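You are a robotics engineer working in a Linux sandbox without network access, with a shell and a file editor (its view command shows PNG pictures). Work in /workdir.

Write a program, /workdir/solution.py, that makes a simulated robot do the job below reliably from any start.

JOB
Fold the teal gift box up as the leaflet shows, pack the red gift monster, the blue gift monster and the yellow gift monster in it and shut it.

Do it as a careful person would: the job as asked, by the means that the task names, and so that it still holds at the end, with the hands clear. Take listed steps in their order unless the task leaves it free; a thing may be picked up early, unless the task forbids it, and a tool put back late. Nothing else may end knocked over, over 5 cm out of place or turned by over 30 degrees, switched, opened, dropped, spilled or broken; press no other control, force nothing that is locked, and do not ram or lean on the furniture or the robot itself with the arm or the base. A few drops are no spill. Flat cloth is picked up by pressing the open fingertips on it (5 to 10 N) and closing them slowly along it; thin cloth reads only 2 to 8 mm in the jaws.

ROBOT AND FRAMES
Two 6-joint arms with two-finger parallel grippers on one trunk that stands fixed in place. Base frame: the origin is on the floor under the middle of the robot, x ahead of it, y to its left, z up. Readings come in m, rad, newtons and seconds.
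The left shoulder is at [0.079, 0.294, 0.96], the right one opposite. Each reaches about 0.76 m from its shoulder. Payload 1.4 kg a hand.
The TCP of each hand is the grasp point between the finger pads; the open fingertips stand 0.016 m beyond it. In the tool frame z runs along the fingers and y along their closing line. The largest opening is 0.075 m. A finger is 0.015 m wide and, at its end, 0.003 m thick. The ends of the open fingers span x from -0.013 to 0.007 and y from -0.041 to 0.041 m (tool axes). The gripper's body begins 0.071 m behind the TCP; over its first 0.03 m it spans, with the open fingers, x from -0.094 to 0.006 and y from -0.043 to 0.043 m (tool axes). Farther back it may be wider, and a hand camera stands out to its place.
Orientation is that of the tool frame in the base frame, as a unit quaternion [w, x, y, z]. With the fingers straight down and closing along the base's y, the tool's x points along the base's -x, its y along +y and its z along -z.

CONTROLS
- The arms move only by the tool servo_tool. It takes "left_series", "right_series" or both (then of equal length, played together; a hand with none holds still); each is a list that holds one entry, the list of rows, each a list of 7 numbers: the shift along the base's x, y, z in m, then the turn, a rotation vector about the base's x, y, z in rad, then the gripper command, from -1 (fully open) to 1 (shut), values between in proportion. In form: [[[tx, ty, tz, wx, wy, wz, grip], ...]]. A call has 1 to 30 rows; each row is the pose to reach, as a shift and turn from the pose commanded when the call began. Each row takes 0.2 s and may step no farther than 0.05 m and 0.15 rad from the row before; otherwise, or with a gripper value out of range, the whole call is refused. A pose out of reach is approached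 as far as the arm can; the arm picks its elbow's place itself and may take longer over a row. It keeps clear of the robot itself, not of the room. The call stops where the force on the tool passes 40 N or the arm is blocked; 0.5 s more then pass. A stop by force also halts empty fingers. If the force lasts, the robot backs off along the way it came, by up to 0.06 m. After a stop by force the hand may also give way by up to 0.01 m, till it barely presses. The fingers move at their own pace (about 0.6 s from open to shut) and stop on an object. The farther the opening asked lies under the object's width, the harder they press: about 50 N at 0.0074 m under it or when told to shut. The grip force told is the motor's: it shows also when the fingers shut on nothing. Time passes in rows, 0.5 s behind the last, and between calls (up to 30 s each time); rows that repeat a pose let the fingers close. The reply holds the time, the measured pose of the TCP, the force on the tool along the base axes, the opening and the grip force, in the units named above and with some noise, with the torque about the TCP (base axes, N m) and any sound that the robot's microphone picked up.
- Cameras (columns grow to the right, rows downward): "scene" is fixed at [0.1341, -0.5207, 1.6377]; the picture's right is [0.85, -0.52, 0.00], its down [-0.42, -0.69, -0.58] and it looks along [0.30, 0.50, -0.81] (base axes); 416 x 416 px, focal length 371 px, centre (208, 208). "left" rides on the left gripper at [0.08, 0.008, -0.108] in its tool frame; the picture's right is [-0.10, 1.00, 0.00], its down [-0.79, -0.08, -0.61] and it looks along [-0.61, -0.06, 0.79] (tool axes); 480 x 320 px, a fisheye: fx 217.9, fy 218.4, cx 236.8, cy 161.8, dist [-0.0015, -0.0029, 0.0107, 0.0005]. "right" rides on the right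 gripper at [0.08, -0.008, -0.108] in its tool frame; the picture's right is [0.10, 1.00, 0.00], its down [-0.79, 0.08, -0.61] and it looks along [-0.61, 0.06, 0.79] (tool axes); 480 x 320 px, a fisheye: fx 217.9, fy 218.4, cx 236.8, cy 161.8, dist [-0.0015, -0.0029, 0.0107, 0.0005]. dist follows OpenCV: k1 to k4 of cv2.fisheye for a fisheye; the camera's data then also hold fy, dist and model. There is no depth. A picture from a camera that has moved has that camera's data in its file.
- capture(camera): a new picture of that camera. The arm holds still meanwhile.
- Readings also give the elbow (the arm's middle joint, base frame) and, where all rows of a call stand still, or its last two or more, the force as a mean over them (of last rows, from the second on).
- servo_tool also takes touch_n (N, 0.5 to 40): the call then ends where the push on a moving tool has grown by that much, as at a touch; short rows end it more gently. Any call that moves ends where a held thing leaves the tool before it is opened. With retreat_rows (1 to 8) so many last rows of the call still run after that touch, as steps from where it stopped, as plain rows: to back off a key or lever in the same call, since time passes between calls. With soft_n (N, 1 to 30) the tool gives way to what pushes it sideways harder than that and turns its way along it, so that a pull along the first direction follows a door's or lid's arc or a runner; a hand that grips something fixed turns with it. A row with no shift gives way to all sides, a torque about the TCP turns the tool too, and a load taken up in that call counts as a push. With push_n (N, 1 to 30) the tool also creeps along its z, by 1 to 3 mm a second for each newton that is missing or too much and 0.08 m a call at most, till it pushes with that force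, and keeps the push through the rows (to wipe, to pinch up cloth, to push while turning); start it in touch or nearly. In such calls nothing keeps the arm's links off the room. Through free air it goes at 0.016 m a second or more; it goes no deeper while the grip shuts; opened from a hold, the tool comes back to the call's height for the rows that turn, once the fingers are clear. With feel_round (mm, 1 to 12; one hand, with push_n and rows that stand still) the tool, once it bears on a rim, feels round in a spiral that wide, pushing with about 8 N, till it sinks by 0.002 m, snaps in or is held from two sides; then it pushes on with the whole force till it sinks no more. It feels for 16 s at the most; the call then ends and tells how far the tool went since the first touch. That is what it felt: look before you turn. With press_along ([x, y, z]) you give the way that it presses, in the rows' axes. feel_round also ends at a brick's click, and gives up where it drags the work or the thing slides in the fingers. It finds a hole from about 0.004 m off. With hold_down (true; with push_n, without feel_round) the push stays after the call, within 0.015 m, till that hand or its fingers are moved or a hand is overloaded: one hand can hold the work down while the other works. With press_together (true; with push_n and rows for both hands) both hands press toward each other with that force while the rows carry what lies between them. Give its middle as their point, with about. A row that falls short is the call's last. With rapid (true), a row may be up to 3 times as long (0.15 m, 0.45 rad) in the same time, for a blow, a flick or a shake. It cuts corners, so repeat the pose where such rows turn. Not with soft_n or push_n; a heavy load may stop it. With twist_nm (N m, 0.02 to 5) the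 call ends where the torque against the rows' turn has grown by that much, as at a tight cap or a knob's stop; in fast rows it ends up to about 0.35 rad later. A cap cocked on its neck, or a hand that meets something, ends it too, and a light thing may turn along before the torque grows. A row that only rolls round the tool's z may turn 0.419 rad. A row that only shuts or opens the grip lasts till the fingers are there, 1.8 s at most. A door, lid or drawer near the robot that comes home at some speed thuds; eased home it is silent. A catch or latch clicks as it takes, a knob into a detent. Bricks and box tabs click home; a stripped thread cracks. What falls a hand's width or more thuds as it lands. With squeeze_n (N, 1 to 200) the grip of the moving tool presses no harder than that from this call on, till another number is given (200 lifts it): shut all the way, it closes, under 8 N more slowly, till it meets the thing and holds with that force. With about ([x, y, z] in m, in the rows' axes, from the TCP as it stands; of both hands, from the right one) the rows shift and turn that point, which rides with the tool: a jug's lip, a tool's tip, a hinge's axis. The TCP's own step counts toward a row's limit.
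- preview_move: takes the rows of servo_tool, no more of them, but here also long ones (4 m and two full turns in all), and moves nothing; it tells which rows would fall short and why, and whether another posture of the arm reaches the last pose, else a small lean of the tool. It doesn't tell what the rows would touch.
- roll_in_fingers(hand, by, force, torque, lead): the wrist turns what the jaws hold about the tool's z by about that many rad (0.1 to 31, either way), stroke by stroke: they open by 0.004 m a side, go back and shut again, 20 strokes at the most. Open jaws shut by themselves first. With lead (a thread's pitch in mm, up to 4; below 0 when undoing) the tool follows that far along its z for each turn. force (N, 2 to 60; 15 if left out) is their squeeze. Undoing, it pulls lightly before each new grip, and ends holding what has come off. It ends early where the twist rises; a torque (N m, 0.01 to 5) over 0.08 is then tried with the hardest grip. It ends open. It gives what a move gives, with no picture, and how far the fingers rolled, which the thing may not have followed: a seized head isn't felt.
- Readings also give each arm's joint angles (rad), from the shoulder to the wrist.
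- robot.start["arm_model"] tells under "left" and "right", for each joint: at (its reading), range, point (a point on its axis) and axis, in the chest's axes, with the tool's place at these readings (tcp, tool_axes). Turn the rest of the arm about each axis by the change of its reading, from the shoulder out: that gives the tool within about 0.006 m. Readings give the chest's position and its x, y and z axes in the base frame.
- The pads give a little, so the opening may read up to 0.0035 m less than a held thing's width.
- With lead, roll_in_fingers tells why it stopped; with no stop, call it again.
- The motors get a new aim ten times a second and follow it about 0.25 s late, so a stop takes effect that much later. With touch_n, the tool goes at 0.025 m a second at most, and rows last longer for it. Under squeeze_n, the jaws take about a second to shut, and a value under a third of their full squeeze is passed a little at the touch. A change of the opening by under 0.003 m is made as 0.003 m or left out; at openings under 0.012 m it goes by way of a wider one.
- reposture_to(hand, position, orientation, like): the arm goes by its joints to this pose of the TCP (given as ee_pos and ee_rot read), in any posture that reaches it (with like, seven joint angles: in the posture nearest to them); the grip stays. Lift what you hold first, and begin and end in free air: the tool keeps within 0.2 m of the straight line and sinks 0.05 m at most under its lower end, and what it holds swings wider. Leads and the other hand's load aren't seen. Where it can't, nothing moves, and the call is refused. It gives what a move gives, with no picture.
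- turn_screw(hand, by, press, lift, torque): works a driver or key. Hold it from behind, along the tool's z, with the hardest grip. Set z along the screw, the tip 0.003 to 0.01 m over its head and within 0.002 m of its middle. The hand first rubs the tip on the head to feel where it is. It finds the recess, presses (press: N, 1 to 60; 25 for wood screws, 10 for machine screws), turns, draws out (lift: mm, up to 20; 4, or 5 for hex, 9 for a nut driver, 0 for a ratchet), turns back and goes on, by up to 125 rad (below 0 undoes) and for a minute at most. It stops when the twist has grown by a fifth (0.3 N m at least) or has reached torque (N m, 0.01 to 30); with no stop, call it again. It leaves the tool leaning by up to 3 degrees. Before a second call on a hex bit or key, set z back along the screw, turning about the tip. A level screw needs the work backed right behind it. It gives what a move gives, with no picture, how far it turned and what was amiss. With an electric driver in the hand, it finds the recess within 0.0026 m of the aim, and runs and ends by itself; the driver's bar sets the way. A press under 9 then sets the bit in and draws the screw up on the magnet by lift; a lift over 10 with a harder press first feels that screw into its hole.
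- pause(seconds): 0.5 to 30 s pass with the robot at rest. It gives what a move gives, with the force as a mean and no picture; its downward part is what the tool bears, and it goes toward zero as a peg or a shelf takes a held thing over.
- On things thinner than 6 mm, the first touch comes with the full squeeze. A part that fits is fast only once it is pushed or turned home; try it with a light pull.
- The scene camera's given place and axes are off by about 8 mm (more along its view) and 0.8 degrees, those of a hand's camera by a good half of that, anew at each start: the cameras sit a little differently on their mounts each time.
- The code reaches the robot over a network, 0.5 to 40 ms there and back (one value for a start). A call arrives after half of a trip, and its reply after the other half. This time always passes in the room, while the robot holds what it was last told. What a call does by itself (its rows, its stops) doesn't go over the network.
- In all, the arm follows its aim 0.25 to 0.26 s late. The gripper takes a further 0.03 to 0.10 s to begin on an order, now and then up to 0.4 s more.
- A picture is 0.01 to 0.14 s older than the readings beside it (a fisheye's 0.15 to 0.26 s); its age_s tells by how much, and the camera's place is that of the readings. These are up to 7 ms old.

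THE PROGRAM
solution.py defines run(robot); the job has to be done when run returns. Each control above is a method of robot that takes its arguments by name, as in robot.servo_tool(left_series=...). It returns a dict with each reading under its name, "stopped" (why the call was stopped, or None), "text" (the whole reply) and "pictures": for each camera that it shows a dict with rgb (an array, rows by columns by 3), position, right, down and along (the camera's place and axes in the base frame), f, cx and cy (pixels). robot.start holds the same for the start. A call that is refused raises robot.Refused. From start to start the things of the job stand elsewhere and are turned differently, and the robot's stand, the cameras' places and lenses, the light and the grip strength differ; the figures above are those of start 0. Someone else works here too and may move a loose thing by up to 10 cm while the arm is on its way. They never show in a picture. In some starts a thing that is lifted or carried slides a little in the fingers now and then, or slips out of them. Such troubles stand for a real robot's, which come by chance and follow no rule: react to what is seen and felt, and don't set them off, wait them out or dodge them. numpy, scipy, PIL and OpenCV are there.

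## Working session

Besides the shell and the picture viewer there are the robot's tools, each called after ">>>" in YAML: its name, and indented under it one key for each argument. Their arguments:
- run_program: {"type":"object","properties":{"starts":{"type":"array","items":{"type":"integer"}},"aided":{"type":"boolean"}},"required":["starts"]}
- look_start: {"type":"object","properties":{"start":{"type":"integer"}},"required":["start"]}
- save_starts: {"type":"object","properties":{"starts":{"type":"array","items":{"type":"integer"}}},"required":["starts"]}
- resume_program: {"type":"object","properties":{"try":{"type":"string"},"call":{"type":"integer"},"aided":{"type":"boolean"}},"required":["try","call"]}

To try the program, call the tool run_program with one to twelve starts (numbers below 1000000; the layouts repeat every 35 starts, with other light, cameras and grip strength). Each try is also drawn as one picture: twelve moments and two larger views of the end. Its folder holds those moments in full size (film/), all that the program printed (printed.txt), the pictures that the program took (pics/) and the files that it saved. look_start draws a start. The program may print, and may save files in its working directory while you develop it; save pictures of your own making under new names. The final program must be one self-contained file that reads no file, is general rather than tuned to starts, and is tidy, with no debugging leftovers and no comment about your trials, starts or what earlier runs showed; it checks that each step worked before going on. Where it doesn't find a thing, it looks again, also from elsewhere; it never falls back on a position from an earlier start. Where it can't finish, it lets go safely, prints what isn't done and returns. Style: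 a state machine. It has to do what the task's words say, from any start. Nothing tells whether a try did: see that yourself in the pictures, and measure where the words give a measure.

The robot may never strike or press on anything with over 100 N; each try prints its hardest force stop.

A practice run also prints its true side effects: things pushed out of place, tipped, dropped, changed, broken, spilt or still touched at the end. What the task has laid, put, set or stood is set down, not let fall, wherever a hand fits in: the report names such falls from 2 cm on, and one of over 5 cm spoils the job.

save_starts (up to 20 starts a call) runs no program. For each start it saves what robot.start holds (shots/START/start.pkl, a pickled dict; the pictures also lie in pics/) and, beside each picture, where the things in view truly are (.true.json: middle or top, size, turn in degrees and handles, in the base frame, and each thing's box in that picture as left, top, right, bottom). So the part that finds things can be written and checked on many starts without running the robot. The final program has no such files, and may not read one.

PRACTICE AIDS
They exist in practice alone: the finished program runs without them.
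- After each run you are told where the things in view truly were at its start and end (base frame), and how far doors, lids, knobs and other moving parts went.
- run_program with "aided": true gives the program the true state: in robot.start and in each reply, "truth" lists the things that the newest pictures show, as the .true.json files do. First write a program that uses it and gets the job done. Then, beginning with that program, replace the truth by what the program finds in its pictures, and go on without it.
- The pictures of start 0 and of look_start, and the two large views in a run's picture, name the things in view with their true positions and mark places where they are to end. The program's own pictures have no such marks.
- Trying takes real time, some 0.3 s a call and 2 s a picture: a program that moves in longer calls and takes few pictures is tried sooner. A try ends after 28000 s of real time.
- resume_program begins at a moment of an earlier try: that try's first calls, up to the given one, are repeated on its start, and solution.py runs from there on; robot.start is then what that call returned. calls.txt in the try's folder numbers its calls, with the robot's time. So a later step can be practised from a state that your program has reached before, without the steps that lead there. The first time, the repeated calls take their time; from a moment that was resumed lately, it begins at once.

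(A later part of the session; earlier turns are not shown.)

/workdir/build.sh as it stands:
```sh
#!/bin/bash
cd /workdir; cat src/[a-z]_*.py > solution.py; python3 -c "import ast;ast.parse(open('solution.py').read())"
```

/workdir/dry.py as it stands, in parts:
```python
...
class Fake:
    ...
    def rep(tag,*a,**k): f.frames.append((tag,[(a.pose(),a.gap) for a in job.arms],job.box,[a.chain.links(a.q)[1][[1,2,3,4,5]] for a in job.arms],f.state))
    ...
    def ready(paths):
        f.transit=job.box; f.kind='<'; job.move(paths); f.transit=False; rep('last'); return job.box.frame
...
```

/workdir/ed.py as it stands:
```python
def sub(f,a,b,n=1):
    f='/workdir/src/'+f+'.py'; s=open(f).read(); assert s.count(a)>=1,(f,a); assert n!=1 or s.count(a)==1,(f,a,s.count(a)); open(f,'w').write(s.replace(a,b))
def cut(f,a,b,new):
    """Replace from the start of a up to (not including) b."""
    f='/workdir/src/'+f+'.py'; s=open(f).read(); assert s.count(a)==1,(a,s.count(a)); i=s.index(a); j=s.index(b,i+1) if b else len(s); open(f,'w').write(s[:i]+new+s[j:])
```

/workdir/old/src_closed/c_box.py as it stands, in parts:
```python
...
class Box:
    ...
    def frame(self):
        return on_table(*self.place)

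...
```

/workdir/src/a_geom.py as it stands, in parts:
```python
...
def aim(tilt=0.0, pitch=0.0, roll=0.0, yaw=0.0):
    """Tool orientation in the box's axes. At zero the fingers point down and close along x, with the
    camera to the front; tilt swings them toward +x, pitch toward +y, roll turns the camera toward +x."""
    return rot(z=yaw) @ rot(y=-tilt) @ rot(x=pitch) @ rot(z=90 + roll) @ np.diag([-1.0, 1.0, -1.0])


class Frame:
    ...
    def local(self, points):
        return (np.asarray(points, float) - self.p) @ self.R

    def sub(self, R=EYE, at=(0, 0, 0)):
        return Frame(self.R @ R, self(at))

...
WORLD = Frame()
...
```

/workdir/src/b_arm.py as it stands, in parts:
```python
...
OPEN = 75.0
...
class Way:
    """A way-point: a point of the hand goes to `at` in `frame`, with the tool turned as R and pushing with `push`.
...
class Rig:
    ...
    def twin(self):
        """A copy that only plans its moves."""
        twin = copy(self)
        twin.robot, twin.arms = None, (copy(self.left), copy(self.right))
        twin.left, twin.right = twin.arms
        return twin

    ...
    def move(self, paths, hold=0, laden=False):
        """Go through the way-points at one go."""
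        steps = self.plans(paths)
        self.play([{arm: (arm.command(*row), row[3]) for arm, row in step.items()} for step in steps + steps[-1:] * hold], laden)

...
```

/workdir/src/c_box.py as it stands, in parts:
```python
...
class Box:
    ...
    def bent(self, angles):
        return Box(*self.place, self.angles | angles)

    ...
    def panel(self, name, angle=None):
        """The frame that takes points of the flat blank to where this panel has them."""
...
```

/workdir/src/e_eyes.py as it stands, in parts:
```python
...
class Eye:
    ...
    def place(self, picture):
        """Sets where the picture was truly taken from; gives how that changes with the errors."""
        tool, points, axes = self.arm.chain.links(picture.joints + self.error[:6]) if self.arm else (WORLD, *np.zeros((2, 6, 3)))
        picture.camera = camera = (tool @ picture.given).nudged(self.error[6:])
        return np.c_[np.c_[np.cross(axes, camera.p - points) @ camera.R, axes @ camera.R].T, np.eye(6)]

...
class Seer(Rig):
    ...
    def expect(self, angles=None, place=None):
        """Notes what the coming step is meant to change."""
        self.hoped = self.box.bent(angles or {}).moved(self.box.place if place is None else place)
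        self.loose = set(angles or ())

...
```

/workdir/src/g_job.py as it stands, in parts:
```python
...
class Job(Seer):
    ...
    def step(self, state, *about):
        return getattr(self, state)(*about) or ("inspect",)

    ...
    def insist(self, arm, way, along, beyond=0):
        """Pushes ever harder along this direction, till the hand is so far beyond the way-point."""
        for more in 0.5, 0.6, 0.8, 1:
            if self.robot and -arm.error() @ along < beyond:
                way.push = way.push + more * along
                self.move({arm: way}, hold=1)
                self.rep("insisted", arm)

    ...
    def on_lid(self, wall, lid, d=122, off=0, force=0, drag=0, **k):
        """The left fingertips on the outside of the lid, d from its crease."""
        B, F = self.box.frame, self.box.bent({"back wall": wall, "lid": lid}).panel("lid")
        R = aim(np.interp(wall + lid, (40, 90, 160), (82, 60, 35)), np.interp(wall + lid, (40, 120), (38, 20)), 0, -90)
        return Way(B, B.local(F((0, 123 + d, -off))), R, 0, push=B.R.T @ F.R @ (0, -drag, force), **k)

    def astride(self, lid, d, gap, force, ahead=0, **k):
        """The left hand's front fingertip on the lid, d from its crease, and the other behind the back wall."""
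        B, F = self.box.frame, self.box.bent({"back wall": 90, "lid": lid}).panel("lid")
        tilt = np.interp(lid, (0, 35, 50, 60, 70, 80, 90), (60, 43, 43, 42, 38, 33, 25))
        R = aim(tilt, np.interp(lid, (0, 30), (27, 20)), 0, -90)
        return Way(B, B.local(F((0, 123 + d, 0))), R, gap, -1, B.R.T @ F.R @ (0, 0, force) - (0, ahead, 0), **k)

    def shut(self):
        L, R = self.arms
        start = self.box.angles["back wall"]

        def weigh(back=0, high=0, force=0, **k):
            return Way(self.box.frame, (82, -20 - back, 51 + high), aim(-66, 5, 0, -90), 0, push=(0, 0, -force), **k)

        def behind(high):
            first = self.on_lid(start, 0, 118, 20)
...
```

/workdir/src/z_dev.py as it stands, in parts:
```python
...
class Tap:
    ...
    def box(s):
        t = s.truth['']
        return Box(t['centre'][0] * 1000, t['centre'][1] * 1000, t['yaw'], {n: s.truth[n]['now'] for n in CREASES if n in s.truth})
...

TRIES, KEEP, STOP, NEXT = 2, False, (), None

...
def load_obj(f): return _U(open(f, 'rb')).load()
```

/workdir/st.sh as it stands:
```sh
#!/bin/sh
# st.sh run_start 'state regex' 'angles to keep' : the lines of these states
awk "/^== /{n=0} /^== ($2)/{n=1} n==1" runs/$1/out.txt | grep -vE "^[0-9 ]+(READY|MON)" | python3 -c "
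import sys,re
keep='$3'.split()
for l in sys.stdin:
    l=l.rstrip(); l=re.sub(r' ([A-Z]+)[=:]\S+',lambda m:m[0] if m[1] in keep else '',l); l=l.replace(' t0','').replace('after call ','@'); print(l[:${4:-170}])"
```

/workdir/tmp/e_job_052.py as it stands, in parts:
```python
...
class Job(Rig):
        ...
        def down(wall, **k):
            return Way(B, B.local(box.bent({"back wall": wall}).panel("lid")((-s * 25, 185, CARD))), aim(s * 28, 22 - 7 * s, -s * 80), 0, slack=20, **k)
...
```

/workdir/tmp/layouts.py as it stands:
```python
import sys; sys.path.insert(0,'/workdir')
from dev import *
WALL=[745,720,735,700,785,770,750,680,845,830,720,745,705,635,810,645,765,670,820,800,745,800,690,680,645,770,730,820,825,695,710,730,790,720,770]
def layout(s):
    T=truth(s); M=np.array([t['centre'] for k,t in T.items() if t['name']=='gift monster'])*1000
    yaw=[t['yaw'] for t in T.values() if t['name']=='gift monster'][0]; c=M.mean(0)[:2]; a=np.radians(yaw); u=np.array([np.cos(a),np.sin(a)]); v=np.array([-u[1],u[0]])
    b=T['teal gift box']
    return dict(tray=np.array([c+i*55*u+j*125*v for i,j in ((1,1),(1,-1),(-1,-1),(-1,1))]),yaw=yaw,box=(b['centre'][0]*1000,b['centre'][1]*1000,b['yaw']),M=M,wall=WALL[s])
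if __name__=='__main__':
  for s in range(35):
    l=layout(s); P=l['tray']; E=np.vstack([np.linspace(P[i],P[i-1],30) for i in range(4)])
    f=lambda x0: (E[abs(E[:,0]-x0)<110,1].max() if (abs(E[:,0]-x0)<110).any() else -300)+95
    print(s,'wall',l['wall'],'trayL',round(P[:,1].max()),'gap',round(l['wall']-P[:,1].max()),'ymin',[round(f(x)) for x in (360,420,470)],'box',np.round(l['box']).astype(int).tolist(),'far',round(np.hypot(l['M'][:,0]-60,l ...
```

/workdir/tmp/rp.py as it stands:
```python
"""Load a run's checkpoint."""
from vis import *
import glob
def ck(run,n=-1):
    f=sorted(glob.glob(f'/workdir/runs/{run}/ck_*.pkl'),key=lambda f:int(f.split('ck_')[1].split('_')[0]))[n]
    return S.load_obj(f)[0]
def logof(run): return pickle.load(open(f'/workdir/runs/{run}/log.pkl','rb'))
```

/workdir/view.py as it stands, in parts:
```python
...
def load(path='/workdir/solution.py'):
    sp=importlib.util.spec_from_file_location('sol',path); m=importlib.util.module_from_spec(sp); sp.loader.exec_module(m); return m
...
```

View /workdir/tmp/a.png

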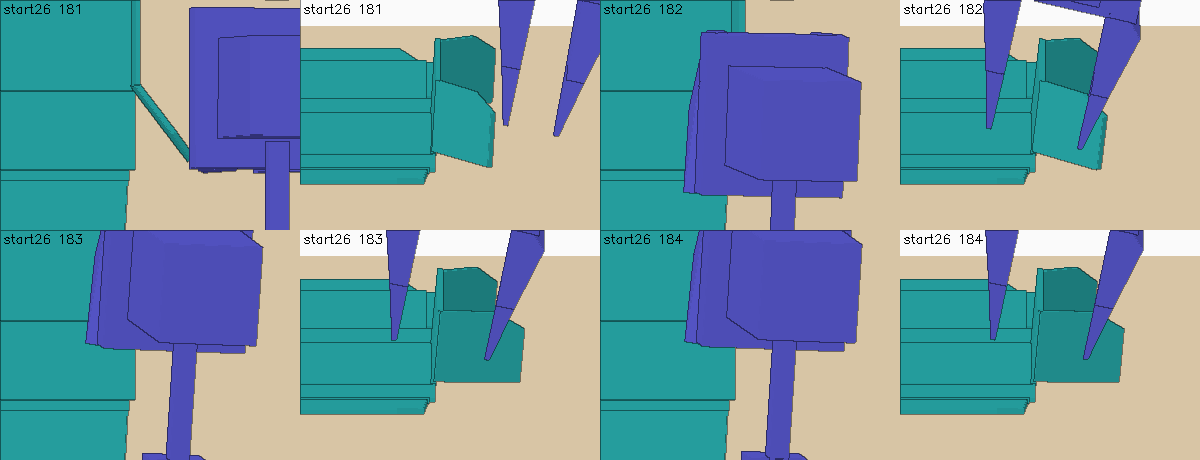

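```bash
cd /workdir && python3 - <<'E'
import pickle
for r,ns in (('082_start1',(189,205)),('082_start22',(210,211))):
    log={e['n']:e for e in pickle.load(open(f'runs/{r}/log.pkl','rb'))}
    for n in ns:
        print(r,n,{k:v for k,v in log[n]['r'].items() if 'hand' in k}, log[n]['r']['left_ee_pos'], log[n]['r']['right_ee_pos'])
E
./st.sh 082_start1 "front_wall" "FW WT IW" 190; ./st.sh 082_start12 "front_wall" "FW WT IW" 190; python3 tmp/at.py 082_start1:189+082_start12:171 0 -40 90 0.8 0:89 0:5 && echo ok
```

```text
082_start1 189 {'right hand out of reach, approached as far as the arm can': 'row 8 (row 8: the arm would meet the other arm; short by 0.014 m and 0.0 rad)'} [0.3411, 0.2026, 0.7665] [0.4372, 0.1738, 0.8309]
082_start1 205 {'right hand out of reach, approached as far as the arm can': 'row 8 (row 8: the arm would meet the other arm; short by 0.018 m and 0.0 rad)'} [0.3558, 0.2201, 0.7649] [0.4516, 0.1868, 0.8262]
082_start22 210 {'right hand out of reach, approached as far as the arm can': 'row 5 (row 5: the arm would meet the other arm; short by 0.025 m and 0.0 rad)'} [0.371, 0.1438, 0.7564] [0.4798, 0.1067, 0.8102]
082_start22 211 {'left hand out of reach, approached as far as the arm can': 'row 1 (row 1: the arm would meet the other arm; short by 0.006 m and 0.017 rad)'} [0.3686, 0.144, 0.7562] [0.4766, 0.1048, 0.8096]
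== front_wall @177 t=326.8
181 ready: L tip(-26 -144 20) err(-1 -4 -1) F(-0 1 1) g75.0 R tip(14 31 1) err(2 -4 -1) F(1 -0 -10) g0.0 | box [411 187 741] -91 FW=18
182 first: L tip(-23 -41 84) err(2 2 2) F(-0 4 -2) g45.2 | box [411 187 741] -91 FW=91 WT=8 IW=6
183 second: L tip(-27 -174 53) err(-2 -5 1) F(0 1 -1) g0.0 | box [411 187 741] -91 FW=40
184 upright: L tip(-23 -85 92) err(2 3 0) F(-0 3 -0) g39.6 | box [411 187 741] -91 FW=91 WT=8 IW=6
185 up: L tip(-23 -72 69) err(2 3 -1) F(-0 2 -3) g74.9 | box [411 187 741] -91 FW=91 WT=56 IW=14
186 level: L tip(-23 -71 47) err(1 0 1) F(-0 -0 -7) g75.0 | box [411 187 741] -91 FW=91 WT=74 IW=28
187 over: L tip(-22 -69 24) err(3 5 -0) F(-0 -1 -5) g44.8 | box [411 187 741] -91 FW=88 WT=97 IW=45
188 pinched 3: L tip(-21 -71 8) err(4 0 3) F(-0 2 -5) g8.3 | box [413 187 741] -91 FW=90 WT=69 IW=112
   ODD 189 {'right hand out of reach, approached as far as the arm can': 'row 8 (row 8: the arm would meet the other arm; short by 0.014 m and 0.0 rad)'}
   HALT 189 the move was cut short (right hand out of reach, approached as far as the arm can)
197 LOOK [-18.3   7.4   1.5] 90136 13 WT:-1/49 IW:110/60 | box [421 196 741] -90 FW=51 WT=49 IW=60
== front_wall @197 t=364.7
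201 ready: L tip(-31 -91 48) err(-1 -3 -1) F(0 2 -3) g75.0 R tip(16 32 2) err(3 -3 -1) F(-1 1 -12) g0.0 | box [421 196 741] -90 FW=51 WT=52 IW=62
202 propped: L tip(-31 -55 50) err(-3 1 0) F(1 4 1) g43.9 | box [426 199 741] -92 FW=91 WT=50 IW=61
203 over: L tip(-28 -56 16) err(-3 -2 -6) F(0 1 1) g41.0 | box [426 199 741] -92 FW=87 WT=59 IW=79
204 pinched 3: L tip(-25 -70 7) err(-0 1 2) F(0 0 -2) g8.4 | box [427 200 741] -92 FW=90 WT=71 IW=109
   ODD 205 {'right hand out of reach, approached as far as the arm can': 'row 8 (row 8: the arm would meet the other arm; short by 0.018 m and 0.0 rad)'}
   HALT 205 the move was cut short (right hand out of reach, approached as far as the arm can)
   ODD 211 {'heard': 'thud'}
213 LOOK [-18.6   6.9   1.8] 93293 15 WT:2/47 IW:104/61 | box [424 220 742] -91 FW=47 WT=47 IW=61
== front_wall @213 t=390.5
== front_wall @158 t=238.8
162 ready: L tip(-27 -143 19) err(-2 -3 -2) F(-0 -0 2) g75.0 R tip(14 33 4) err(2 -2 1) F(-1 1 -14) g0.0 | box [447 134 741] -80 FW=18
163 first: L tip(-24 -42 84) err(1 1 1) F(-0 3 -1) g45.1 | box [447 134 741] -80 FW=90 WT=6 IW=4
164 second: L tip(-29 -172 50) err(-4 -4 -2) F(0 0 1) g0.0 | box [447 134 741] -80 FW=38
165 upright: L tip(-22 -85 90) err(3 2 -2) F(-0 3 0) g39.7 | box [447 134 741] -80 FW=91 WT=7 IW=6
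166 up: L tip(-23 -73 69) err(2 2 -1) F(-1 2 -2) g74.8 | box [448 135 741] -81 FW=91 WT=57 IW=13
167 level: L tip(-23 -74 42) err(2 -3 -4) F(-1 -1 -2) g75.0 | box [448 135 741] -81 FW=91 WT=97 IW=14
168 over: L tip(-23 -70 20) err(2 4 -4) F(-1 -3 -1) g45.3 | box [448 135 741] -81 FW=90 WT=98 IW=52
169 pinched 3: L tip(-21 -68 8) err(4 3 3) F(-0 -0 -1) g8.7 | box [448 135 741] -81 FW=90 WT=70 IW=110
171 above: R tip(62 -69 63) err(-0 2 -1) F(-1 0 -1) g0.0 | box [448 135 743] -81 t1 FW=90 WT=71 IW=109
   ODD 173 {'heard': 'click, click'}
173 press 9: L tip(-21 -68 8) err(3 2 2) F(-1 -0 -0) g10.7 R tip(63 -70 51) err(1 1 -2) F(-2 -0 -12) g0.0 | box [448 136 742] -80 FW=90 WT=85 IW=94
177 LOOK [-8.6 10.1  1.3] 79252 218 | box [448 136 742] -80 FW=89 WT=85 IW=94
ok
```

View /workdir/tmp/a.png

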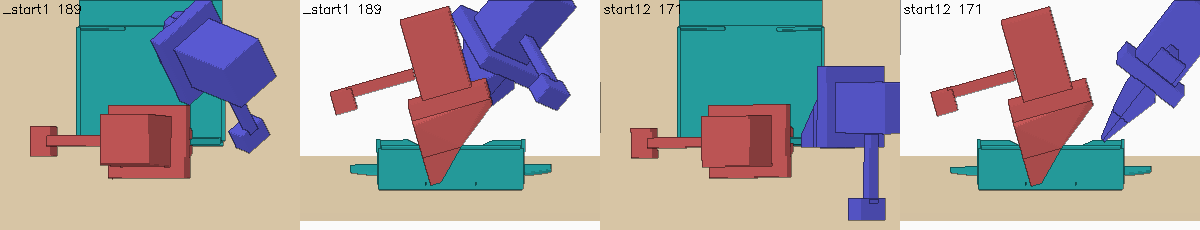

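```bash
cd /workdir && ./st.sh 082_start12 "pack" "BW" 150; grep -E "MON" runs/082_start12/out.txt; cat tmp/lk.py; ./st.sh 082_start22 "shut" "BW LID LF" 200
```

```text
== pack red @260 t=436.4
269 taken: R tip(140 -146 7) err(-3 -2 -6) F(-0 -0 2) g27.9 | box [430  44 741] 0 BW=30?
270 carried: R tip(-40 35 88) err(-1 1 -3) F(-0 -1 2) g27.9 | box [430  44 741] 0 BW=30
272 LOOK [-6.   9.1  1.9] 38099 1138 | box [430  44 741] 0 BW=30
276 put: R tip(-44 30 7) err(-4 -4 -3) F(0 0 1) g27.9 | box [430  44 741] 0 BW=30
281 LOOK [-6.2  8.1  1.5] 118660 2225 | box [425  45 741] -1 BW=29
== pack blue @281 t=464.8
   HALT 286 the blue monster is not where it was
293 LOOK [-6.7  8.5  1.5] 117085 2317 | box [425  45 741] -1 BW=29
== pack blue @293 t=477.7
302 taken: R tip(108 -166 9) err(-2 -2 -4) F(-1 -0 3) g27.8 | box [425  45 741] -1 BW=29
303 carried: R tip(35 32 85) err(-2 -2 -6) F(-0 -1 3) g27.9 | box [425  45 741] -1 BW=29
305 LOOK [-6.1  8.7  1.8] 37582 1507 | box [425  45 741] -1 BW=29
309 put: R tip(31 31 10) err(-5 -2 -1) F(0 0 1) g27.8 | box [425  45 741] -1 BW=29
314 LOOK [-6.   7.9  1.5] 112962 2324 | box [425  45 741] -1 BW=29
== pack yellow @314 t=506.7
323 taken: R tip(-11 -170 11) err(-1 -3 -2) F(-1 -0 3) g27.8 | box [425  45 741] -1 BW=29?
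324 carried: R tip(-40 -23 86) err(-1 -2 -5) F(-1 -1 3) g27.8 | box [425  45 741] -1 BW=29
326 LOOK [-6.5  8.6  1.8] 37488 1694 | box [425  45 741] -1 BW=29
330 put: R tip(-44 -24 12) err(-5 -3 1) F(0 1 -0) g27.8 | box [425  45 741] -1 BW=29
335 LOOK [-6.2  8.3  1.5] 107650 6248 | box [421  44 741] -2 BW=29
339 LOOK [-6.3  7.3  1.3] 106209 7083 | box [421  44 741] -2 BW=29
343 LOOK [-6.3  8.6  1.5] 72529 4714 | box [421  44 741] -2 BW=29
   HALT 343 the box cannot be made out
260 MON r[140, -141] b[59, -154] y[-18, -165] [] | [146, -145, 20] [65, -155, 19] [-14, -165, 20]
263 MON b[59, -154] y[-18, -165] r[140, -146] [] | [146, -145, 20] [65, -155, 19] [-14, -165, 20]
265 MON b[59, -154] y[-18, -165] r[142, -145] [] | [146, -145, 20] [65, -155, 19] [-14, -165, 20]
281 MON b[67, -153] y[-9, -167] r[-45, 34] ['red'] | [-42, 35, 19] [73, -155, 19] [-6, -166, 20]
284 MON y[-5, -168] r[-44, 32] b[70, -154] ['red'] | [-42, 35, 19] [73, -155, 19] [-6, -166, 20]
286 MON y[-5, -168] r[-44, 32] b[105, -163] ['red'] | [-42, 35, 19] [111, -163, 19] [-6, -166, 20]
293 MON y[-9, -166] r[-46, 33] b[104, -161] ['red'] | [-42, 35, 19] [111, -163, 19] [-6, -166, 20]
296 MON y[-9, -166] r[-46, 33] b[111, -163] ['red'] | [-42, 35, 19] [111, -163, 19] [-6, -166, 20]
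298 MON y[-9, -166] r[-46, 33] b[109, -164] ['red'] | [-42, 35, 19] [111, -163, 19] [-6, -166, 20]
314 MON y[-10, -167] r[-46, 33] b[29, 40] ['blue', 'red'] | [-42, 35, 19] [32, 34, 18] [-6, -167, 20]
317 MON r[-46, 33] b[30, 33] y[-7, -166] ['blue', 'red'] | [-42, 35, 19] [32, 34, 18] [-6, -167, 20]
319 MON r[-51, 26] b[24, 27] y[-12, -168] ['blue', 'red'] | [-42, 35, 19] [32, 34, 18] [-6, -167, 20]
"""Overlay the looks of a run: lk.py run:n [run:n...]"""
from rp import *
import functools
logof=functools.lru_cache(2)(logof)
def looks_of(run): return pickle.load(open(f'/workdir/runs/{run}/looks.pkl','rb'))
RIG=S.Rig(type('R',(),dict(start=pickle.load(open('/workdir/shots/0/start.pkl','rb')))))
def hands_of(e):
    out=[]
    for a in RIG.arms:
        a.read(e['r']); a.offset=e['arms'][a.name]['offset'] if e['arms'] else np.zeros(6); out+=[a.pose()(p) for p in S.hand_parts(a.opening)[1:]]
    return out
def pics_at(run,n):
    L=logof(run); k=[l for l in looks_of(run) if l['n']==n and l['cams']][-1]; out=[]
    caps=[e for e in L if e['call']=='capture' and e['n']<=n][-len(k['cams']):]
    for e,(name,R,p) in zip(caps,k['cams']):
        P=S.Picture(e['pics'][name]); P.camera=S.Frame(R,p); P.sort(hands_of(e)); P.name=name; out.append(P)
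    return k,out,caps[-1]['truth']
def mkbox(t): return S.Box(*t[0],t[1])
if __name__=='__main__':
    ims=[]
    for a in sys.argv[1:]:
        run,n=a.split(':'); k,ps,_=pics_at(run,int(n))
        for p in ps:
            m=masks(p); m[p.clear==0]//=3; m[p.cut_edges>0]=(255,0,255); ims+=[overlay(p,mkbox(k['box'])),m]
    tile(ims,4,220)
== shut @379 t=591.7
383 ready: L tip(-6 225 62) err(-6 -4 -5) F(-0 -0 -1) g0.0 R tip(79 -21 46) err(-3 -1 -5) F(-0 -0 -11) g0.0 | box [404  57 742] -9 BW=30 LF=61
384 upright: L tip(-2 75 102) err(-2 -0 -4) F(0 -2 -2) g0.0 R tip(81 -21 46) err(-1 -1 -5) F(-0 -0 -12) g0.0 | box [404  57 744] -9 t2 BW=90 LID=9 LF=60
385 leaning: L tip(-1 62 76) err(-1 -7 4) F(0 -2 -5) g70.1 R tip(79 -21 45) err(-2 -1 -6) F(-0 0 -12) g0.0 | box [401  54 741] -7 BW=91 LID=40 LF=60
386 low: L tip(-3 58 64) err(-2 -3 -1) F(0 -2 -5) g70.1 R tip(79 -21 45) err(-2 -1 -6) F(-0 0 -12) g0.0 | box [401  54 741] -7 BW=90 LID=52 LF=60
387 free: L tip(-3 57 64) err(-3 -3 -1) F(-0 -2 -5) g70.1 R tip(85 -119 64) err(2 1 -2) F(-1 -1 0) g0.0 | box [401  54 741] -7 BW=90 LID=52 LF=60
388 before: L tip(-3 52 54) err(-3 -2 -2) F(0 -2 -5) g70.1 R tip(4 -125 77) err(-1 0 -3) F(0 -0 1) g0.0 | box [401  54 741] -7 BW=90 LID=64 LF=60
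389 bent: L tip(-3 51 53) err(-3 -2 -1) F(1 -6 -8) g70.1 R tip(1 -69 57) err(-4 -6 -2) F(0 6 2) g0.0 | box [401  54 741] -7 BW=90 LID=66 LF=89
390 near: L tip(-3 52 53) err(-3 1 5) F(3 -10 -18) g69.8 R tip(1 -69 57) err(-4 -6 -2) F(0 6 0) g0.0 | box [401  54 741] -7 BW=91 LID=65 LF=89
391 in: L tip(-3 53 55) err(-3 3 11) F(4 -11 -23) g70.1 R tip(1 -70 57) err(-4 -6 -2) F(1 6 -0) g0.0 | box [401  54 741] -7 BW=91 LID=66 LF=87
392 off: L tip(-1 52 48) err(-1 2 6) F(1 -2 -9) g70.1 R tip(4 -109 68) err(-1 1 -2) F(-0 -2 2) g0.0 | box [401  51 741] -8 BW=90 LID=78 LF=47
393 pressed: L tip(-2 52 42) err(-1 1 5) F(2 -2 -18) g70.4 | box [401  51 741] -8 BW=91 LID=86 LF=36
397 LOOK [15.1 -0.6  0.5] 70601 1165 | box [401  25 741] -9 BW=51 LID=45 LF=47
== shut @397 t=619.5
401 ready: L tip(-6 196 114) err(-6 -0 -3) F(2 -1 0) g0.0 R tip(79 -20 45) err(-2 -0 -6) F(-0 -1 -11) g0.0 | box [402  25 745] -9 t2 BW=51 LID=45 LF=47
402 upright: L tip(-6 72 106) err(-5 -4 -0) F(1 -1 -2) g0.0 R tip(81 -20 45) err(-1 -0 -6) F(-0 -0 -11) g0.0 | box [402  25 746] -9 t3 BW=64 LID=57 LF=47
403 leaning: L tip(2 57 103) err(2 -11 29) F(3 -7 -15) g70.4 R tip(80 -20 45) err(-2 -0 -6) F(-0 -0 -12) g0.0 | box [403  24 741] -8 BW=69 LID=58 LF=48
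404 low: L tip(2 54 101) err(2 -6 35) F(5 -10 -18) g69.4 R tip(80 -20 45) err(-2 -0 -6) F(-0 -0 -12) g0.0 | box [403  23 741] -8 BW=71 LID=58 LF=48
405 free: L tip(5 51 84) err(5 -9 19) F(1 -3 -10) g70.4 R tip(83 -120 63) err(1 -0 -3) F(-2 -1 -0) g0.0 | box [402   5 741] -8 BW=72 LID=57 LF=48
406 before: L tip(7 46 76) err(7 -7 19) F(1 -3 -11) g70.4 R tip(4 -125 78) err(-1 -0 -2) F(0 -0 -1) g0.0 | box [401  -4 741] -9 BW=74 LID=57 LF=48
407 bent: L tip(7 45 73) err(7 -7 18) F(2 -7 -13) g70.4 R tip(2 -61 56) err(-3 1 -3) F(0 4 2) g0.0 | box [401  -4 741] -9 BW=76 LID=57 LF=74
408 near: L tip(6 43 72) err(7 -7 22) F(4 -12 -23) g70.4 R tip(2 -63 55) err(-3 -1 -4) F(0 4 -0) g0.0 | box [401  -4 741] -9 BW=77 LID=57 LF=73
409 in: L tip(7 38 69) err(7 -10 24) F(4 -11 -28) g70.7 R tip(2 -69 50) err(-3 -5 -9) F(-0 4 2) g0.0 | box [401  -4 741] -10 BW=80 LID=59 LF=67
410 off: L tip(4 43 42) err(4 -7 -0) F(-0 1 -9) g70.4 R tip(-2 -112 62) err(-6 -2 -7) F(-0 -3 6) g0.0 | box [401   7 741] -11 BW=87 LID=85 LF=-11
411 pressed: L tip(3 47 39) err(3 -4 1) F(0 0 -15) g70.7 | box [400  10 741] -11 BW=87 LID=92 LF=-31
415 LOOK [14.3 -1.3 -0.4] 72953 1101 | box [398   3 741] -10 BW=52 LID=51 LF=-7
```

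```bash
cd /workdir && grep -lE "^== shut|== close|== tuck" runs/*/out.txt 2>/dev/null | while read f; do echo "$(dirname $f | sed 's/runs.//') $(grep -E '^== END' $f | sed -E 's/.*(box \[.*)/\1/' | grep -oE ' (BW|LID|LF|LLW|RLW)=\S+' | tr -d '\n')"; done | tail -40; ls runs | wc -l; du -sh runs; df -h /workdir | tail -1
```

```text
057_start13 
060_start13  BW=12 LID=-2 LF=59? LLW=94 RLW=95
061_start13 
062_start13  BW=43 LID=12 LF=60 LLW=94 RLW=95
063_start13  BW=50 LF=59 LLW=94 RLW=95
064_start13  BW=49 LF=60 LLW=94 RLW=95
065_start13  BW=82 LID=62 LF=-4 LLW=94 RLW=95
066_start13  BW=42 LID=33 LF=59 LLW=93 RLW=95
067_start13  BW=56 LID=54 LF=42 LLW=94 RLW=95
068_start13  BW=88 LID=95 LF=85 LLW=94 RLW=95
082_start22  BW=40 LID=49 LF=28 LLW=94 RLW=94
111
2.1G	runs
/dev/vda        252G  3.7G   78G   5% /
```

```bash
cd /workdir && for r in 065 067 068; do echo "### $r"; tail -22 runs/${r}_start13/out.txt | python3 -c "
import sys,re
for l in sys.stdin:
    l=l.rstrip(); l=re.sub(r' ([A-Z]+)[=:]\S+',lambda m:m[0] if m[1] in ('BW','LID','LF') else '',l); print(l[:190])"; done; ls runs/068_start13 runs/068_start13/film; ls start0/pics; ls pics | head
```

```text
### 065
resume (0.0, '/workdir/runs/060_start13/ck_147_342.20.pkl')
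drift [np.float64(0.0), np.float64(0.0)]
== shut after call 147 t=342.2
148 ready: L tip(-3 231 59) err(-3 -0 -2) F(-0 -1 -1) g0.0 R tip(77 -20 45) err(-5 -0 -6) F(0 -0 -8) g0.0 | box [398  44 741] -7 t0 BW=28 LF=60
149 leaning: L tip(-1 35 155) err(-1 0 -1) F(0 -2 -2) g0.0 R tip(77 -21 45) err(-5 -1 -6) F(0 0 -8) g0.0 | box [398  44 741] -7 t0 BW=90 LID=24 LF=60
150 low: L tip(-3 -4 116) err(-3 0 -2) F(0 -1 -3) g0.0 R tip(77 -21 45) err(-4 -1 -6) F(0 0 -8) g0.0 | box [398  44 741] -7 t0 BW=90 LID=53 LF=60
151 free: L tip(-3 -3 113) err(-2 2 -5) F(-0 -0 -2) g0.0 R tip(82 -121 73) err(0 -1 -3) F(-1 -1 -0) g0.0 | box [398  44 741] -7 t0 BW=90 LID=53 LF=59
== tuck after call 151 t=354.1
152 before: L tip(-2 -9 98) err(-2 1 -4) F(0 -1 -3) g0.0 R tip(9 -80 128) err(-1 1 -0) F(-0 -1 0) g0.0 | box [398  44 741] -7 t0 BW=90 LID=63 LF=59
153 bent: L tip(-3 -36 91) err(-4 -3 -3) F(0 -2 -2) g0.0 R tip(9 -72 82) err(-1 5 -0) F(-0 1 0) g0.0 | box [399  63 741] -6 t0 BW=90 LID=72 LF=65
154 near: L tip(-4 -42 82) err(-3 -3 -3) F(0 -2 -3) g0.0 R tip(8 -75 69) err(-1 7 1) F(-0 -0 1) g0.0 | box [399  65 741] -5 t0 BW=90 LID=77 LF=64
155 in: L tip(-4 -45 67) err(-4 -1 -4) F(0 -3 -5) g0.0 R tip(7 -75 59) err(-1 8 5) F(0 0 0) g0.0 | box [399  65 741] -5 t0 BW=90 LID=84 LF=48
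156 off: L tip(-5 -45 65) err(-5 -1 -4) F(0 -1 -5) g0.0 R tip(9 -131 83) err(1 1 -2) F(-1 -1 0) g0.0 | box [399  65 741] -5 t0 BW=90 LID=84 LF=45
157 press 6: L tip(-4 -45 57) err(-4 -1 5) F(2 -3 -9) g0.0 | box [399  63 741] -5 t0 BW=90 LID=88 LF=11
158 press 10: L tip(-6 -45 56) err(-4 -1 4) F(1 -4 -13) g0.0 | box [400  63 741] -5 t0 BW=91 LID=88 LF=6
159 press 15: L tip(-7 -45 52) err(-5 -1 0) F(1 -4 -17) g0.0 | box [400  63 741] -5 t0 BW=90 LID=89 LF=-43
160 clear: L tip(-1 -37 144) err(1 2 2) F(0 -1 -2) g0.0 | box [401  58 741] -5 t0 BW=82 LID=62 LF=-4
== END None after call 160 t=368.7 box [401  58 741] -5 t0 BW=82 LID=62 LF=-4
### 067
resume (0.0, '/workdir/runs/060_start13/ck_147_342.20.pkl')
drift [np.float64(0.0), np.float64(0.0)]
== shut after call 147 t=342.2
148 ready: L tip(-3 231 59) err(-3 -0 -2) F(-0 -1 -1) g0.0 R tip(76 -21 43) err(-5 -1 -7) F(0 -0 -10) g0.0 | box [398  44 741] -7 t0 BW=28 LF=60
149 upright: L tip(-4 75 102) err(-4 -0 -4) F(-0 -2 -2) g0.0 R tip(77 -22 44) err(-5 -2 -7) F(0 0 -10) g0.0 | box [398  44 741] -7 t0 BW=90 LID=9 LF=60
150 leaning: L tip(1 66 75) err(1 -4 3) F(1 -3 -5) g70.0 R tip(77 -20 44) err(-5 -2 -7) F(0 0 -11) g0.0 | box [397  43 741] -7 t0 BW=90 LID=39 LF=60
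151 low: L tip(-2 60 61) err(-2 2 0) F(2 -5 -7) g70.0 R tip(77 -20 44) err(-6 -1 -7) F(1 0 -11) g0.0 | box [397  43 741] -7 t0 BW=90 LID=53 LF=59
152 free: L tip(-2 58 58) err(-3 -0 -2) F(1 -3 -6) g70.0 R tip(86 -122 74) err(3 -3 -2) F(-1 1 -1) g0.0 | box [397  43 741] -7 t0 BW=90 LID=57 LF=51
== tuck after call 152 t=355.6
153 before: L tip(-3 54 51) err(-3 0 -5) F(0 -2 -5) g70.0 R tip(10 -81 128) err(-0 3 0) F(-0 -3 2) g0.0 | box [397  43 741] -7 t0 BW=90 LID=66 LF=51
154 bent: L tip(-3 54 48) err(-3 1 -5) F(1 -7 -7) g70.0 R tip(7 -63 76) err(-3 -4 -4) F(1 7 -2) g0.0 | box [397  43 741] -7 t0 BW=86 LID=77 LF=83
155 near: L tip(-3 54 47) err(-3 3 -1) F(3 -10 -13) g70.0 R tip(7 -63 75) err(-3 -1 5) F(2 9 -4) g0.0 | box [397  43 741] -7 t0 BW=86 LID=77 LF=83
156 in: L tip(-3 51 48) err(-2 1 5) F(5 -12 -20) g70.3 R tip(10 -69 63) err(-0 -5 1) F(2 11 -6) g0.0 | box [397  43 741] -7 t0 BW=90 LID=72 LF=90
157 off: L tip(-1 55 41) err(-1 -1 -1) F(1 -1 -6) g70.0 R tip(8 -103 82) err(0 1 -3) F(-1 -2 1) g0.0 | box [397  37 741] -6 t0 BW=90 LID=83 LF=57
158 press 10: L tip(-2 56 40) err(-2 -1 3) F(2 -2 -17) g70.3 | box [397  37 741] -6 t0 BW=90 LID=86 LF=35
159 press 15: L tip(-3 57 39) err(-3 -1 2) F(2 -1 -22) g70.6 | box [397  37 741] -6 t0 BW=90 LID=86 LF=29
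160 press 20: L tip(-4 58 37) err(-4 0 0) F(2 -0 -27) g70.6 | box [397  37 741] -6 t0 BW=90 LID=88 LF=20
161 clear: L tip(-2 99 152) err(-3 -1 2) F(-0 1 1) g73.3 | box [395  23 741] -6 t0 BW=56 LID=54 LF=42
== END None after call 161 t=370.1 box [395  23 741] -6 t0 BW=56 LID=54 LF=42
### 068
resume (0.0, '/workdir/runs/060_start13/ck_147_342.20.pkl')
drift [np.float64(0.0), np.float64(0.0)]
== shut after call 147 t=342.2
148 ready: L tip(-5 230 57) err(-5 -2 -5) F(1 -1 0) g0.0 R tip(77 -20 44) err(-5 -0 -6) F(0 -1 -10) g0.0 | box [398  44 741] -7 t0 BW=28 LF=60
149 upright: L tip(-4 75 102) err(-4 -1 -4) F(0 -2 -2) g0.0 R tip(78 -21 44) err(-4 -1 -7) F(0 -0 -10) g0.0 | box [398  44 741] -7 t0 BW=90 LID=8 LF=60
150 leaning: L tip(3 66 76) err(1 -5 4) F(0 -3 -5) g70.0 R tip(77 -21 44) err(-5 -0 -7) F(0 -0 -10) g0.0 | box [397  43 741] -6 t0 BW=90 LID=39 LF=60
151 low: L tip(1 61 65) err(-1 -1 1) F(0 -3 -5) g70.0 R tip(77 -21 44) err(-5 -0 -7) F(0 -0 -10) g0.0 | box [397  43 741] -6 t0 BW=90 LID=49 LF=60
152 free: L tip(-1 61 63) err(-2 -1 -1) F(0 -2 -5) g70.0 R tip(84 -122 63) err(3 -2 -3) F(-1 0 -1) g0.0 | box [397  43 741] -6 t0 BW=90 LID=50 LF=60?
== tuck after call 152 t=355.1
153 before: L tip(-1 54 53) err(-1 0 -2) F(1 -2 -5) g70.0 R tip(5 -123 79) err(-0 2 -1) F(0 -0 -0) g0.0 | box [397  43 741] -6 t0 BW=90 LID=64 LF=60
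154 bent: L tip(-2 54 52) err(-2 -0 -1) F(1 -6 -8) g70.0 R tip(2 -67 57) err(-2 -6 -2) F(0 6 0) g0.0 | box [397  42 741] -6 t0 BW=90 LID=65 LF=89
155 near: L tip(-1 55 54) err(1 -7 6) F(2 -6 -14) g70.0 R tip(3 -50 59) err(-1 0 -0) F(0 4 -1) g0.0 | box [397  31 741] -7 t0 BW=90 LID=62 LF=113
156 in: L tip(-3 56 47) err(-0 -7 3) F(2 -5 -17) g70.3 R tip(-0 -53 52) err(-5 -2 -7) F(-1 2 6) g0.0 | box [397  30 741] -7 t0 BW=90 LID=70 LF=116
157 off: L tip(-3 60 32) err(-5 0 -10) F(0 -0 -7) g70.0 R tip(8 -101 64) err(-2 0 -6) F(-1 -2 3) g0.0 | box [393  34 741] -7 t0 BW=88 LID=94 LF=86
158 press 10: L tip(-3 62 36) err(-5 1 -1) F(2 -1 -15) g70.3 | box [393  34 741] -7 t0 BW=88 LID=95 LF=85
159 press 15: L tip(-5 64 34) err(-7 3 -3) F(2 -1 -20) g70.6 | box [393  34 741] -7 t0 BW=88 LID=95 LF=85
160 press 20: L tip(-6 64 33) err(-8 3 -4) F(2 -0 -26) g70.6 | box [393  34 741] -7 t0 BW=88 LID=95 LF=85
161 clear: L tip(-67 226 178) err(-5 -2 -2) F(-0 1 1) g72.9 | box [393  34 741] -7 t0 BW=88 LID=95 LF=85
== END None after call 161 t=371.1 box [393  34 741] -7 t0 BW=88 LID=95 LF=85
runs/068_start13:
calls.txt
ck_152_355.10.pkl
ck_161_371.10.pkl
film
film.png
log.pkl
out.txt
printed.txt
solution.py

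runs/068_start13/film:
00_340s.png
01_340s.png
02_340s.png
03_360s.png
04_360s.png
05_360s.png
06_360s.png
07_360s.png
08_360s.png
09_371s.png
10_371s.png
11_371s.png
000_left.json
000_left.png
000_right.json
000_right.png
000_scene.json
000_scene.png
```

```bash
cd /workdir && cp -r src old/src_082 && python3 - <<'E'
from ed import *
cut('g_job','    def shut(self):',None,'''    def lower_lid(self):
        """The left hand stands the back wall up and leans the lid over the box, which the right hand holds down."""
        L, R = self.arms
        wall, lid = self.box.angles["back wall"], max(0, self.box.angles["lid"])
        share = np.interp(lid, (5, 20), (1, 0.2))    # a lid that is creased already is pushed near its crease

        def weigh(back=0, high=0, force=0, **k):
            return Way(self.box.frame, (82, -20 - back, 51 + high), aim(-66, 5, 0, -90), 0, push=(0, 0, -force), **k)

        def behind(high):
            first = self.on_lid(wall, lid, 118, 20)
            return Way(WORLD, first.at + self.box.frame.R @ (-30, 36, high), first.R, 0, stay=2 * (not high))
        self.ready({L: behind(np.interp(wall + lid, (30, 90), (110, 30))), R: weigh(0, 60)})
        self.expect({"back wall": 88, "lid": 95, "lid flap": 85})
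        self.move({L: [behind(0), self.on_lid(wall, lid, 118, 20, step=20), self.on_lid(wall, lid, 118 * share, 20, step=20)],
                   R: [weigh(0, 20, stay=1), weigh(step=8), weigh(force=11, rows=3)]})
        self.rep("ready", L, R)
        path = [(wall + (90 - wall) * k, lid, share * np.interp(k, (0, 0.4, 1), (118, 100, 56)), 0.9 * k + 1.3 * k * k) for k in np.linspace(0, 1, 9)]
        self.move({L: [self.on_lid(*at, force=f * (2 - share), drag=0.8 * f * share) for *at, f in path]})
        self.rep("upright", L, R)
        self.move({L: [self.astride(lid + 5 + max(0, 30 - lid) * k, 54 * (share + (1 - share) * k), 70 * k, 3.5 * share, 3.5 * (1 - share)) for k in np.linspace(0.15, 1, 7)]})
        self.rep("leaning", L, R)
        self.move({L: self.astride(max(47, lid + 5), 54, 70, 3.2, rows=2)})
        self.rep("low", L, R)
        self.move({R: [weigh(rows=3), weigh(15, 6, step=10), weigh(100, 15)]})
        self.rep("free", L, R)

    def shut(self):
        """The right hand bends the lid's flap in behind the front wall, and the left hand presses the lid down."""
        L, R = self.arms
        start = self.box.angles["lid flap"]
        self.lower_lid()
        B = self.box.frame

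        def steer(flap, force=0, lid=62, off=0, high=0, **k):
            edge = B.local(self.box.bent({"back wall": 90, "lid": lid}).panel("lid flap", flap)((0, 301, 0)))
            return Way(B, edge + (5, -off, high), aim(-np.interp(flap, (70, 118), (10, 26)), 15, 0, -90), 0, push=(0, force, 0), point=(0, -5, 3), **k)

        def press(lid, force, ahead=0, **k):
            return self.astride(lid, 54, 70, force, ahead, **k)
        self.move({R: steer(start, off=35, stay=1), L: press(59, 3, rows=3)})
        self.rep("before", L, R)
        bend = [steer(start + (118 - start) * k, 6.5 * k, 62 + 3 * k) for k in np.linspace(0, 1, 7)]
        self.move({R: [steer(start, off=10, step=13)] + bend, L: [press(59, 3, rows=3)] + [press(59 + 3 * k, 3, 4.5 * k) for k in np.linspace(0, 1, 7)]}, hold=1)
        self.rep("bent", L, R)
        self.insist(R, bend[-1], B.R[:, 1], -5)
        self.move({R: steer(118, 5.5, 66, rows=3), L: press(72, 10, 3, rows=3)})
        self.rep("near", L, R)
        self.move({R: steer(118, 4, 65, off=4, high=2, rows=3), L: press(80, 15, 2, rows=3)}, hold=1)
        self.rep("in", L, R)
        self.move({R: [steer(118, 2, 65, off=14, high=14, rows=3), steer(118, 0, 65, off=55, high=30, rows=3)], L: [press(84, 14, 1, rows=3), press(88, 10, rows=3)]})
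        self.rep("off", L, R)
        self.move({L: press(90, 12, rows=2)}, hold=1)
        self.rep("pressed", L)
        self.move({L: [press(90, 0, rows=3), Way(B, (0, 80, 150), aim(25, 20, 0, -90), OPEN)]})
''')
sub('z_dev',"TRIES, KEEP, STOP, NEXT = 2, False, (), None","TRIES, KEEP, STOP, NEXT = 1, False, ('lid_flap','drag'), None")
E
sh build.sh; ls runs/082_start22/ck_* | tail -22 | head -12; cat tmp/t.py; cat dry.py | head -30
```

```text
runs/082_start22/ck_357_563.00.pkl
runs/082_start22/ck_360_566.40.pkl
runs/082_start22/ck_375_588.30.pkl
runs/082_start22/ck_379_591.70.pkl
runs/082_start22/ck_394_617.70.pkl
runs/082_start22/ck_397_619.50.pkl
runs/082_start22/ck_412_643.80.pkl
runs/082_start22/ck_415_645.60.pkl
runs/082_start22/ck_421_654.10.pkl
runs/082_start22/ck_425_656.30.pkl
runs/082_start22/ck_430_665.50.pkl
runs/082_start22/ck_434_669.70.pkl
import sys,time; sys.path.insert(0,'/workdir')
from dry import *
from collections import Counter
E9={f'{h} {e} ear':92 for h in ('left','right') for e in ('front','back')}|{'left side':88,'right side':88}
F9=E9|{'front wall':90,'wall top':82,'inner wall':97}; W9=F9|{'left lid wing':94,'right lid wing':94}
def mk(n,ang,lat):
    j=S.Job(Fake(n)); j.robot=None; j.table=j.left.table=j.right.table=table_of(n); j.latched=lat; j.tucked=frozenset((h,e) for h in ("left","right") for e in ("front","back") if ang); j.box=j.hoped=S.Box(400,150,-85,ang); j.to_lookout(j.LOOKOUTS[0]); return j
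if __name__=='__main__':
  for n in map(int,sys.argv[1:]):
    out=[]
    for ang,lat in (({},False),(E9,False),(F9,True),(W9,True)):
        j=mk(n,ang,lat); t=time.time(); S.WHY.clear()
        try: p=j.best_place().round().astype(int).tolist()
        except S.Halt: p=Counter((s,w[:30]) for s,w in S.WHY).most_common(3)
        out.append(f'{p} {time.time()-t:.0f}s')
    print(n,j.table.edge.__round__(),*out,flush=True)
"""Dry run of the whole machine: ideal arms, every step works."""
import sys,os,io,contextlib; sys.path[:0]=['/workdir','/workdir/tmp']
from view import *
from layouts import layout
from scipy.spatial import cKDTree
from functools import lru_cache
def skin(P,d=9):
    h=ConvexHull(P); out=[]
    for a,b,c in P[h.simplices]:
        n=int(max(S.norm(a-b),S.norm(a-c),S.norm(b-c))/d)+1
        out+=[a+(b-a)*i/n+(c-a)*j/n for i in range(n+1) for j in range(n+1-i)]
    out=np.array(out); return out[np.unique(np.round(out/6),axis=0,return_index=True)[1]]
@lru_cache(None)
def hand_pts(g): return np.vstack([skin(p) for p in hand_parts(g)])
def flat(poly):
    p=np.array(poly,np.float32); G=np.stack(np.meshgrid(*[np.linspace(a,b,int((b-a)/6)+2) for a,b in zip(p.min(0),p.max(0))]),-1).reshape(-1,2)
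    G=G[[cv2.pointPolygonTest(p,(float(x),float(y)),True)>-0.5 for x,y in G]]; return np.c_[G,np.full(len(G),1.5)]
FL={n:flat(p[3]) for n,p in S.PANELS.items()}
EDGE={0:335,7:325,9:155,15:180,23:240,26:110,33:240,6:250,17:250,27:250}
class Fake:
    Refused=Exception
    def __init__(s,n): s.start=start(n); s.frames=[]; s.rows=0; s.near={}
    def capture(s,**k): return {}
    def state(s): return ''
def table_of(n):
    l=layout(n); T=S.Table.__new__(S.Table); T.tray=np.r_[l['tray'].mean(0),l['yaw']+90]; T.edge=EDGE.get(n,min(190,S.Box(*l['box']).rim()[:,0].min()-5)); T.leaflet=T.edge+570; T.wall=l['tray'][:,1].max()+770
    return T
def dry(n,first=None,box=None,setup=None,until=None,check=True,jitter=(0,0,0)):
    f=Fake(n); job=S.Job(f); l=layout(n); f.job=job; job.box=job.hoped=box or S.Box(*l['box']); job.table=table_of(n); job.left.room=job.table.wall-110
    job.sightings=[] if first else [[job.box]]; f.transit=False; f.state='start'; job.clicks=2; f.M=l['M'].copy(); f.log=[]
```

```bash
cd /workdir && sed -i 's/point=(0, -5, 3), \*\*k)/point=(0, 5, 3), **k)/' src/g_job.py && sh build.sh && cat > tmp/tw.py <<'E'
"""tw.py ck_file [state words] : plans that state from a checkpoint, with each lean"""
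import sys,glob; sys.path.insert(0,'/workdir'); import solution as S
job,state,n,truth=S.load_obj(glob.glob('/workdir/runs/'+sys.argv[1]+'*')[0]); state=tuple(sys.argv[2:]) or state
print(state, job.box.place.round(), {k:round(v) for k,v in job.box.angles.items() if k in ('back wall','lid','lid flap')})
for lean in 0,.5,1:
    t=job.twin(); t.lean=lean
    try: t.step(*state); print(lean,'ok'); break
    except S.Halt as e:
        import traceback; print(lean,e,[f.lineno for f in traceback.extract_tb(e.__traceback__)][2:4])
E
python3 tmp/tw.py 082_start22/ck_379; python3 tmp/tw.py 082_start22/ck_397; python3 tmp/tw.py 082_start22/ck_415 shut; cat runs/082_start22/calls.txt | sed -n '378,382p' | cut -c1-120
```

```text
('shut',) [418.  57.  -9.] {'back wall': 30, 'lid': -1, 'lid flap': 65}
0 ok
('shut',) [416.  24.  -9.] {'back wall': 51, 'lid': 45, 'lid flap': 48}
0 ok
('shut',) [412.   2. -10.] {'back wall': 50, 'lid': 52, 'lid flap': -9}
0 ok
378 591.7 s capture
379 591.9 s capture
380 596.2 s servo_tool
381 596.2 s capture
382 596.2 s capture
```

>>> resume_program:
  try: "082_start22"
  call: 379
  aided: true

```text
start 22: the program ran to its end; ended at 619 s after 18 calls; force stops 0; side effects: none; picture: runs/083_start22/film.png
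truly, at the start (base frame, m): teal gift box middle [0.342, 0.158, 0.741], turned 10.0 degrees; gift monster middle [0.281, -0.116, 0.76], turned -126.0 degrees; teal gift box inside top [0.342, 0.16, 0.743], turned 10.0 degrees; gift monster middle [0.347, -0.163, 0.759], turned -126.0 degrees; gift monster middle [0.413, -0.209, 0.76], turned -126.0 degrees; teal gift box front wall middle [0.36, 0.061, 0.741], turned to -0.0 degrees (shut 90.0, open 0.0); teal gift box left side middle [0.231, 0.138, 0.741], turned to 0.0 degrees (shut 90.0, open 0.0); teal gift box left front ear middle [0.249, 0.039, 0.741], turned to -0.0 degrees (shut 90.0, open 0.0); teal gift box wall top middle [0.365, 0.033, 0.741], turned to -0.0 degrees (shut 90.0, open 0.0); teal gift box inner wall middle [0.37, 0.007, 0.741], turned to -0.0 degrees (shut 90.0, open 0.0); teal gift box back wall middle [0.325, 0.255, 0.741], turned to -0.0 degrees (shut 90.0, open 0.0); teal gift box left back ear middle [0.213, 0.234, 0.741], turned to 0.0 degrees (shut 90.0, open 0.0); teal gift box right side middle [0.454, 0.178, 0.741], turned to 0.0 degrees (shut 90.0, open 0.0); teal gift box right front ear middle [0.472, 0.08, 0.741], turned to -0.0 degrees (shut 90.0, open 0.0); gift tray middle [0.347, -0.162, 0.745], turned -126.0 degrees; teal gift box right back ear middle [0.436, 0.275, 0.741], turned to 0.0 degrees (shut 90.0, open 0.0)
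truly, at the end (base frame, m): teal gift box wall top middle [0.393, -0.015, 0.791], turned to 81.7 degrees (shut 90.0, open 0.0); teal gift box front wall middle [0.392, -0.019, 0.766], turned to 89.5 degrees (shut 90.0, open 0.0); teal gift box inner wall middle [0.393, -0.012, 0.767], turned to 97.3 degrees (shut 90.0, open 0.0); teal gift box back wall middle [0.409, 0.13, 0.766], turned to 87.7 degrees (shut 90.0, open 0.0); gift tray middle [0.347, -0.162, 0.745], turned -126.0 degrees; teal gift box lid middle [0.401, 0.062, 0.787], turned to 95.0 degrees (shut 90.0, open 0.0); teal gift box left lid wing middle [0.319, 0.069, 0.769], turned to 95.0 degrees (shut 90.0, open 0.0); teal gift box left side middle [0.313, 0.065, 0.766], turned to 91.4 degrees (shut 90.0, open 0.0); teal gift box right side middle [0.489, 0.045, 0.766], turned to 89.8 degrees (shut 90.0, open 0.0)
truly, parts that move: teal gift box front wall turns from 90 (shut) to 0 (open) degrees: -0 at the start, -0 to 90.6 on the way, 89.5 at the end; teal gift box left side turns from 90 (shut) to 0 (open) degrees: 0 at the start, -2.8 to 160.9 on the way, 91.4 at the end; teal gift box left front ear turns from 90 (shut) to 0 (open) degrees: -0 at the start, -78.1 to 172 on the way, 89.6 at the end; teal gift box wall top turns from 90 (shut) to 0 (open) degrees: -0 at the start, -0 to 97.8 on the way, 81.7 at the end; teal gift box inner wall turns from 90 (shut) to 0 (open) degrees: -0 at the start, -0 to 107.5 on the way, 97.3 at the end; teal gift box back wall turns from 90 (shut) to 0 (open) degrees: -0 at the start, -1.9 to 90.6 on the way, 87.7 at the end; teal gift box left back ear turns from 90 (shut) to 0 (open) degrees: 0 at the start, -78.1 to 172.1 on the way, 90.2 at the end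; teal gift box right side turns from 90 (shut) to 0 (open) degrees: 0 at the start, -0.1 to 160.3 on the way, 89.8 at the end
```

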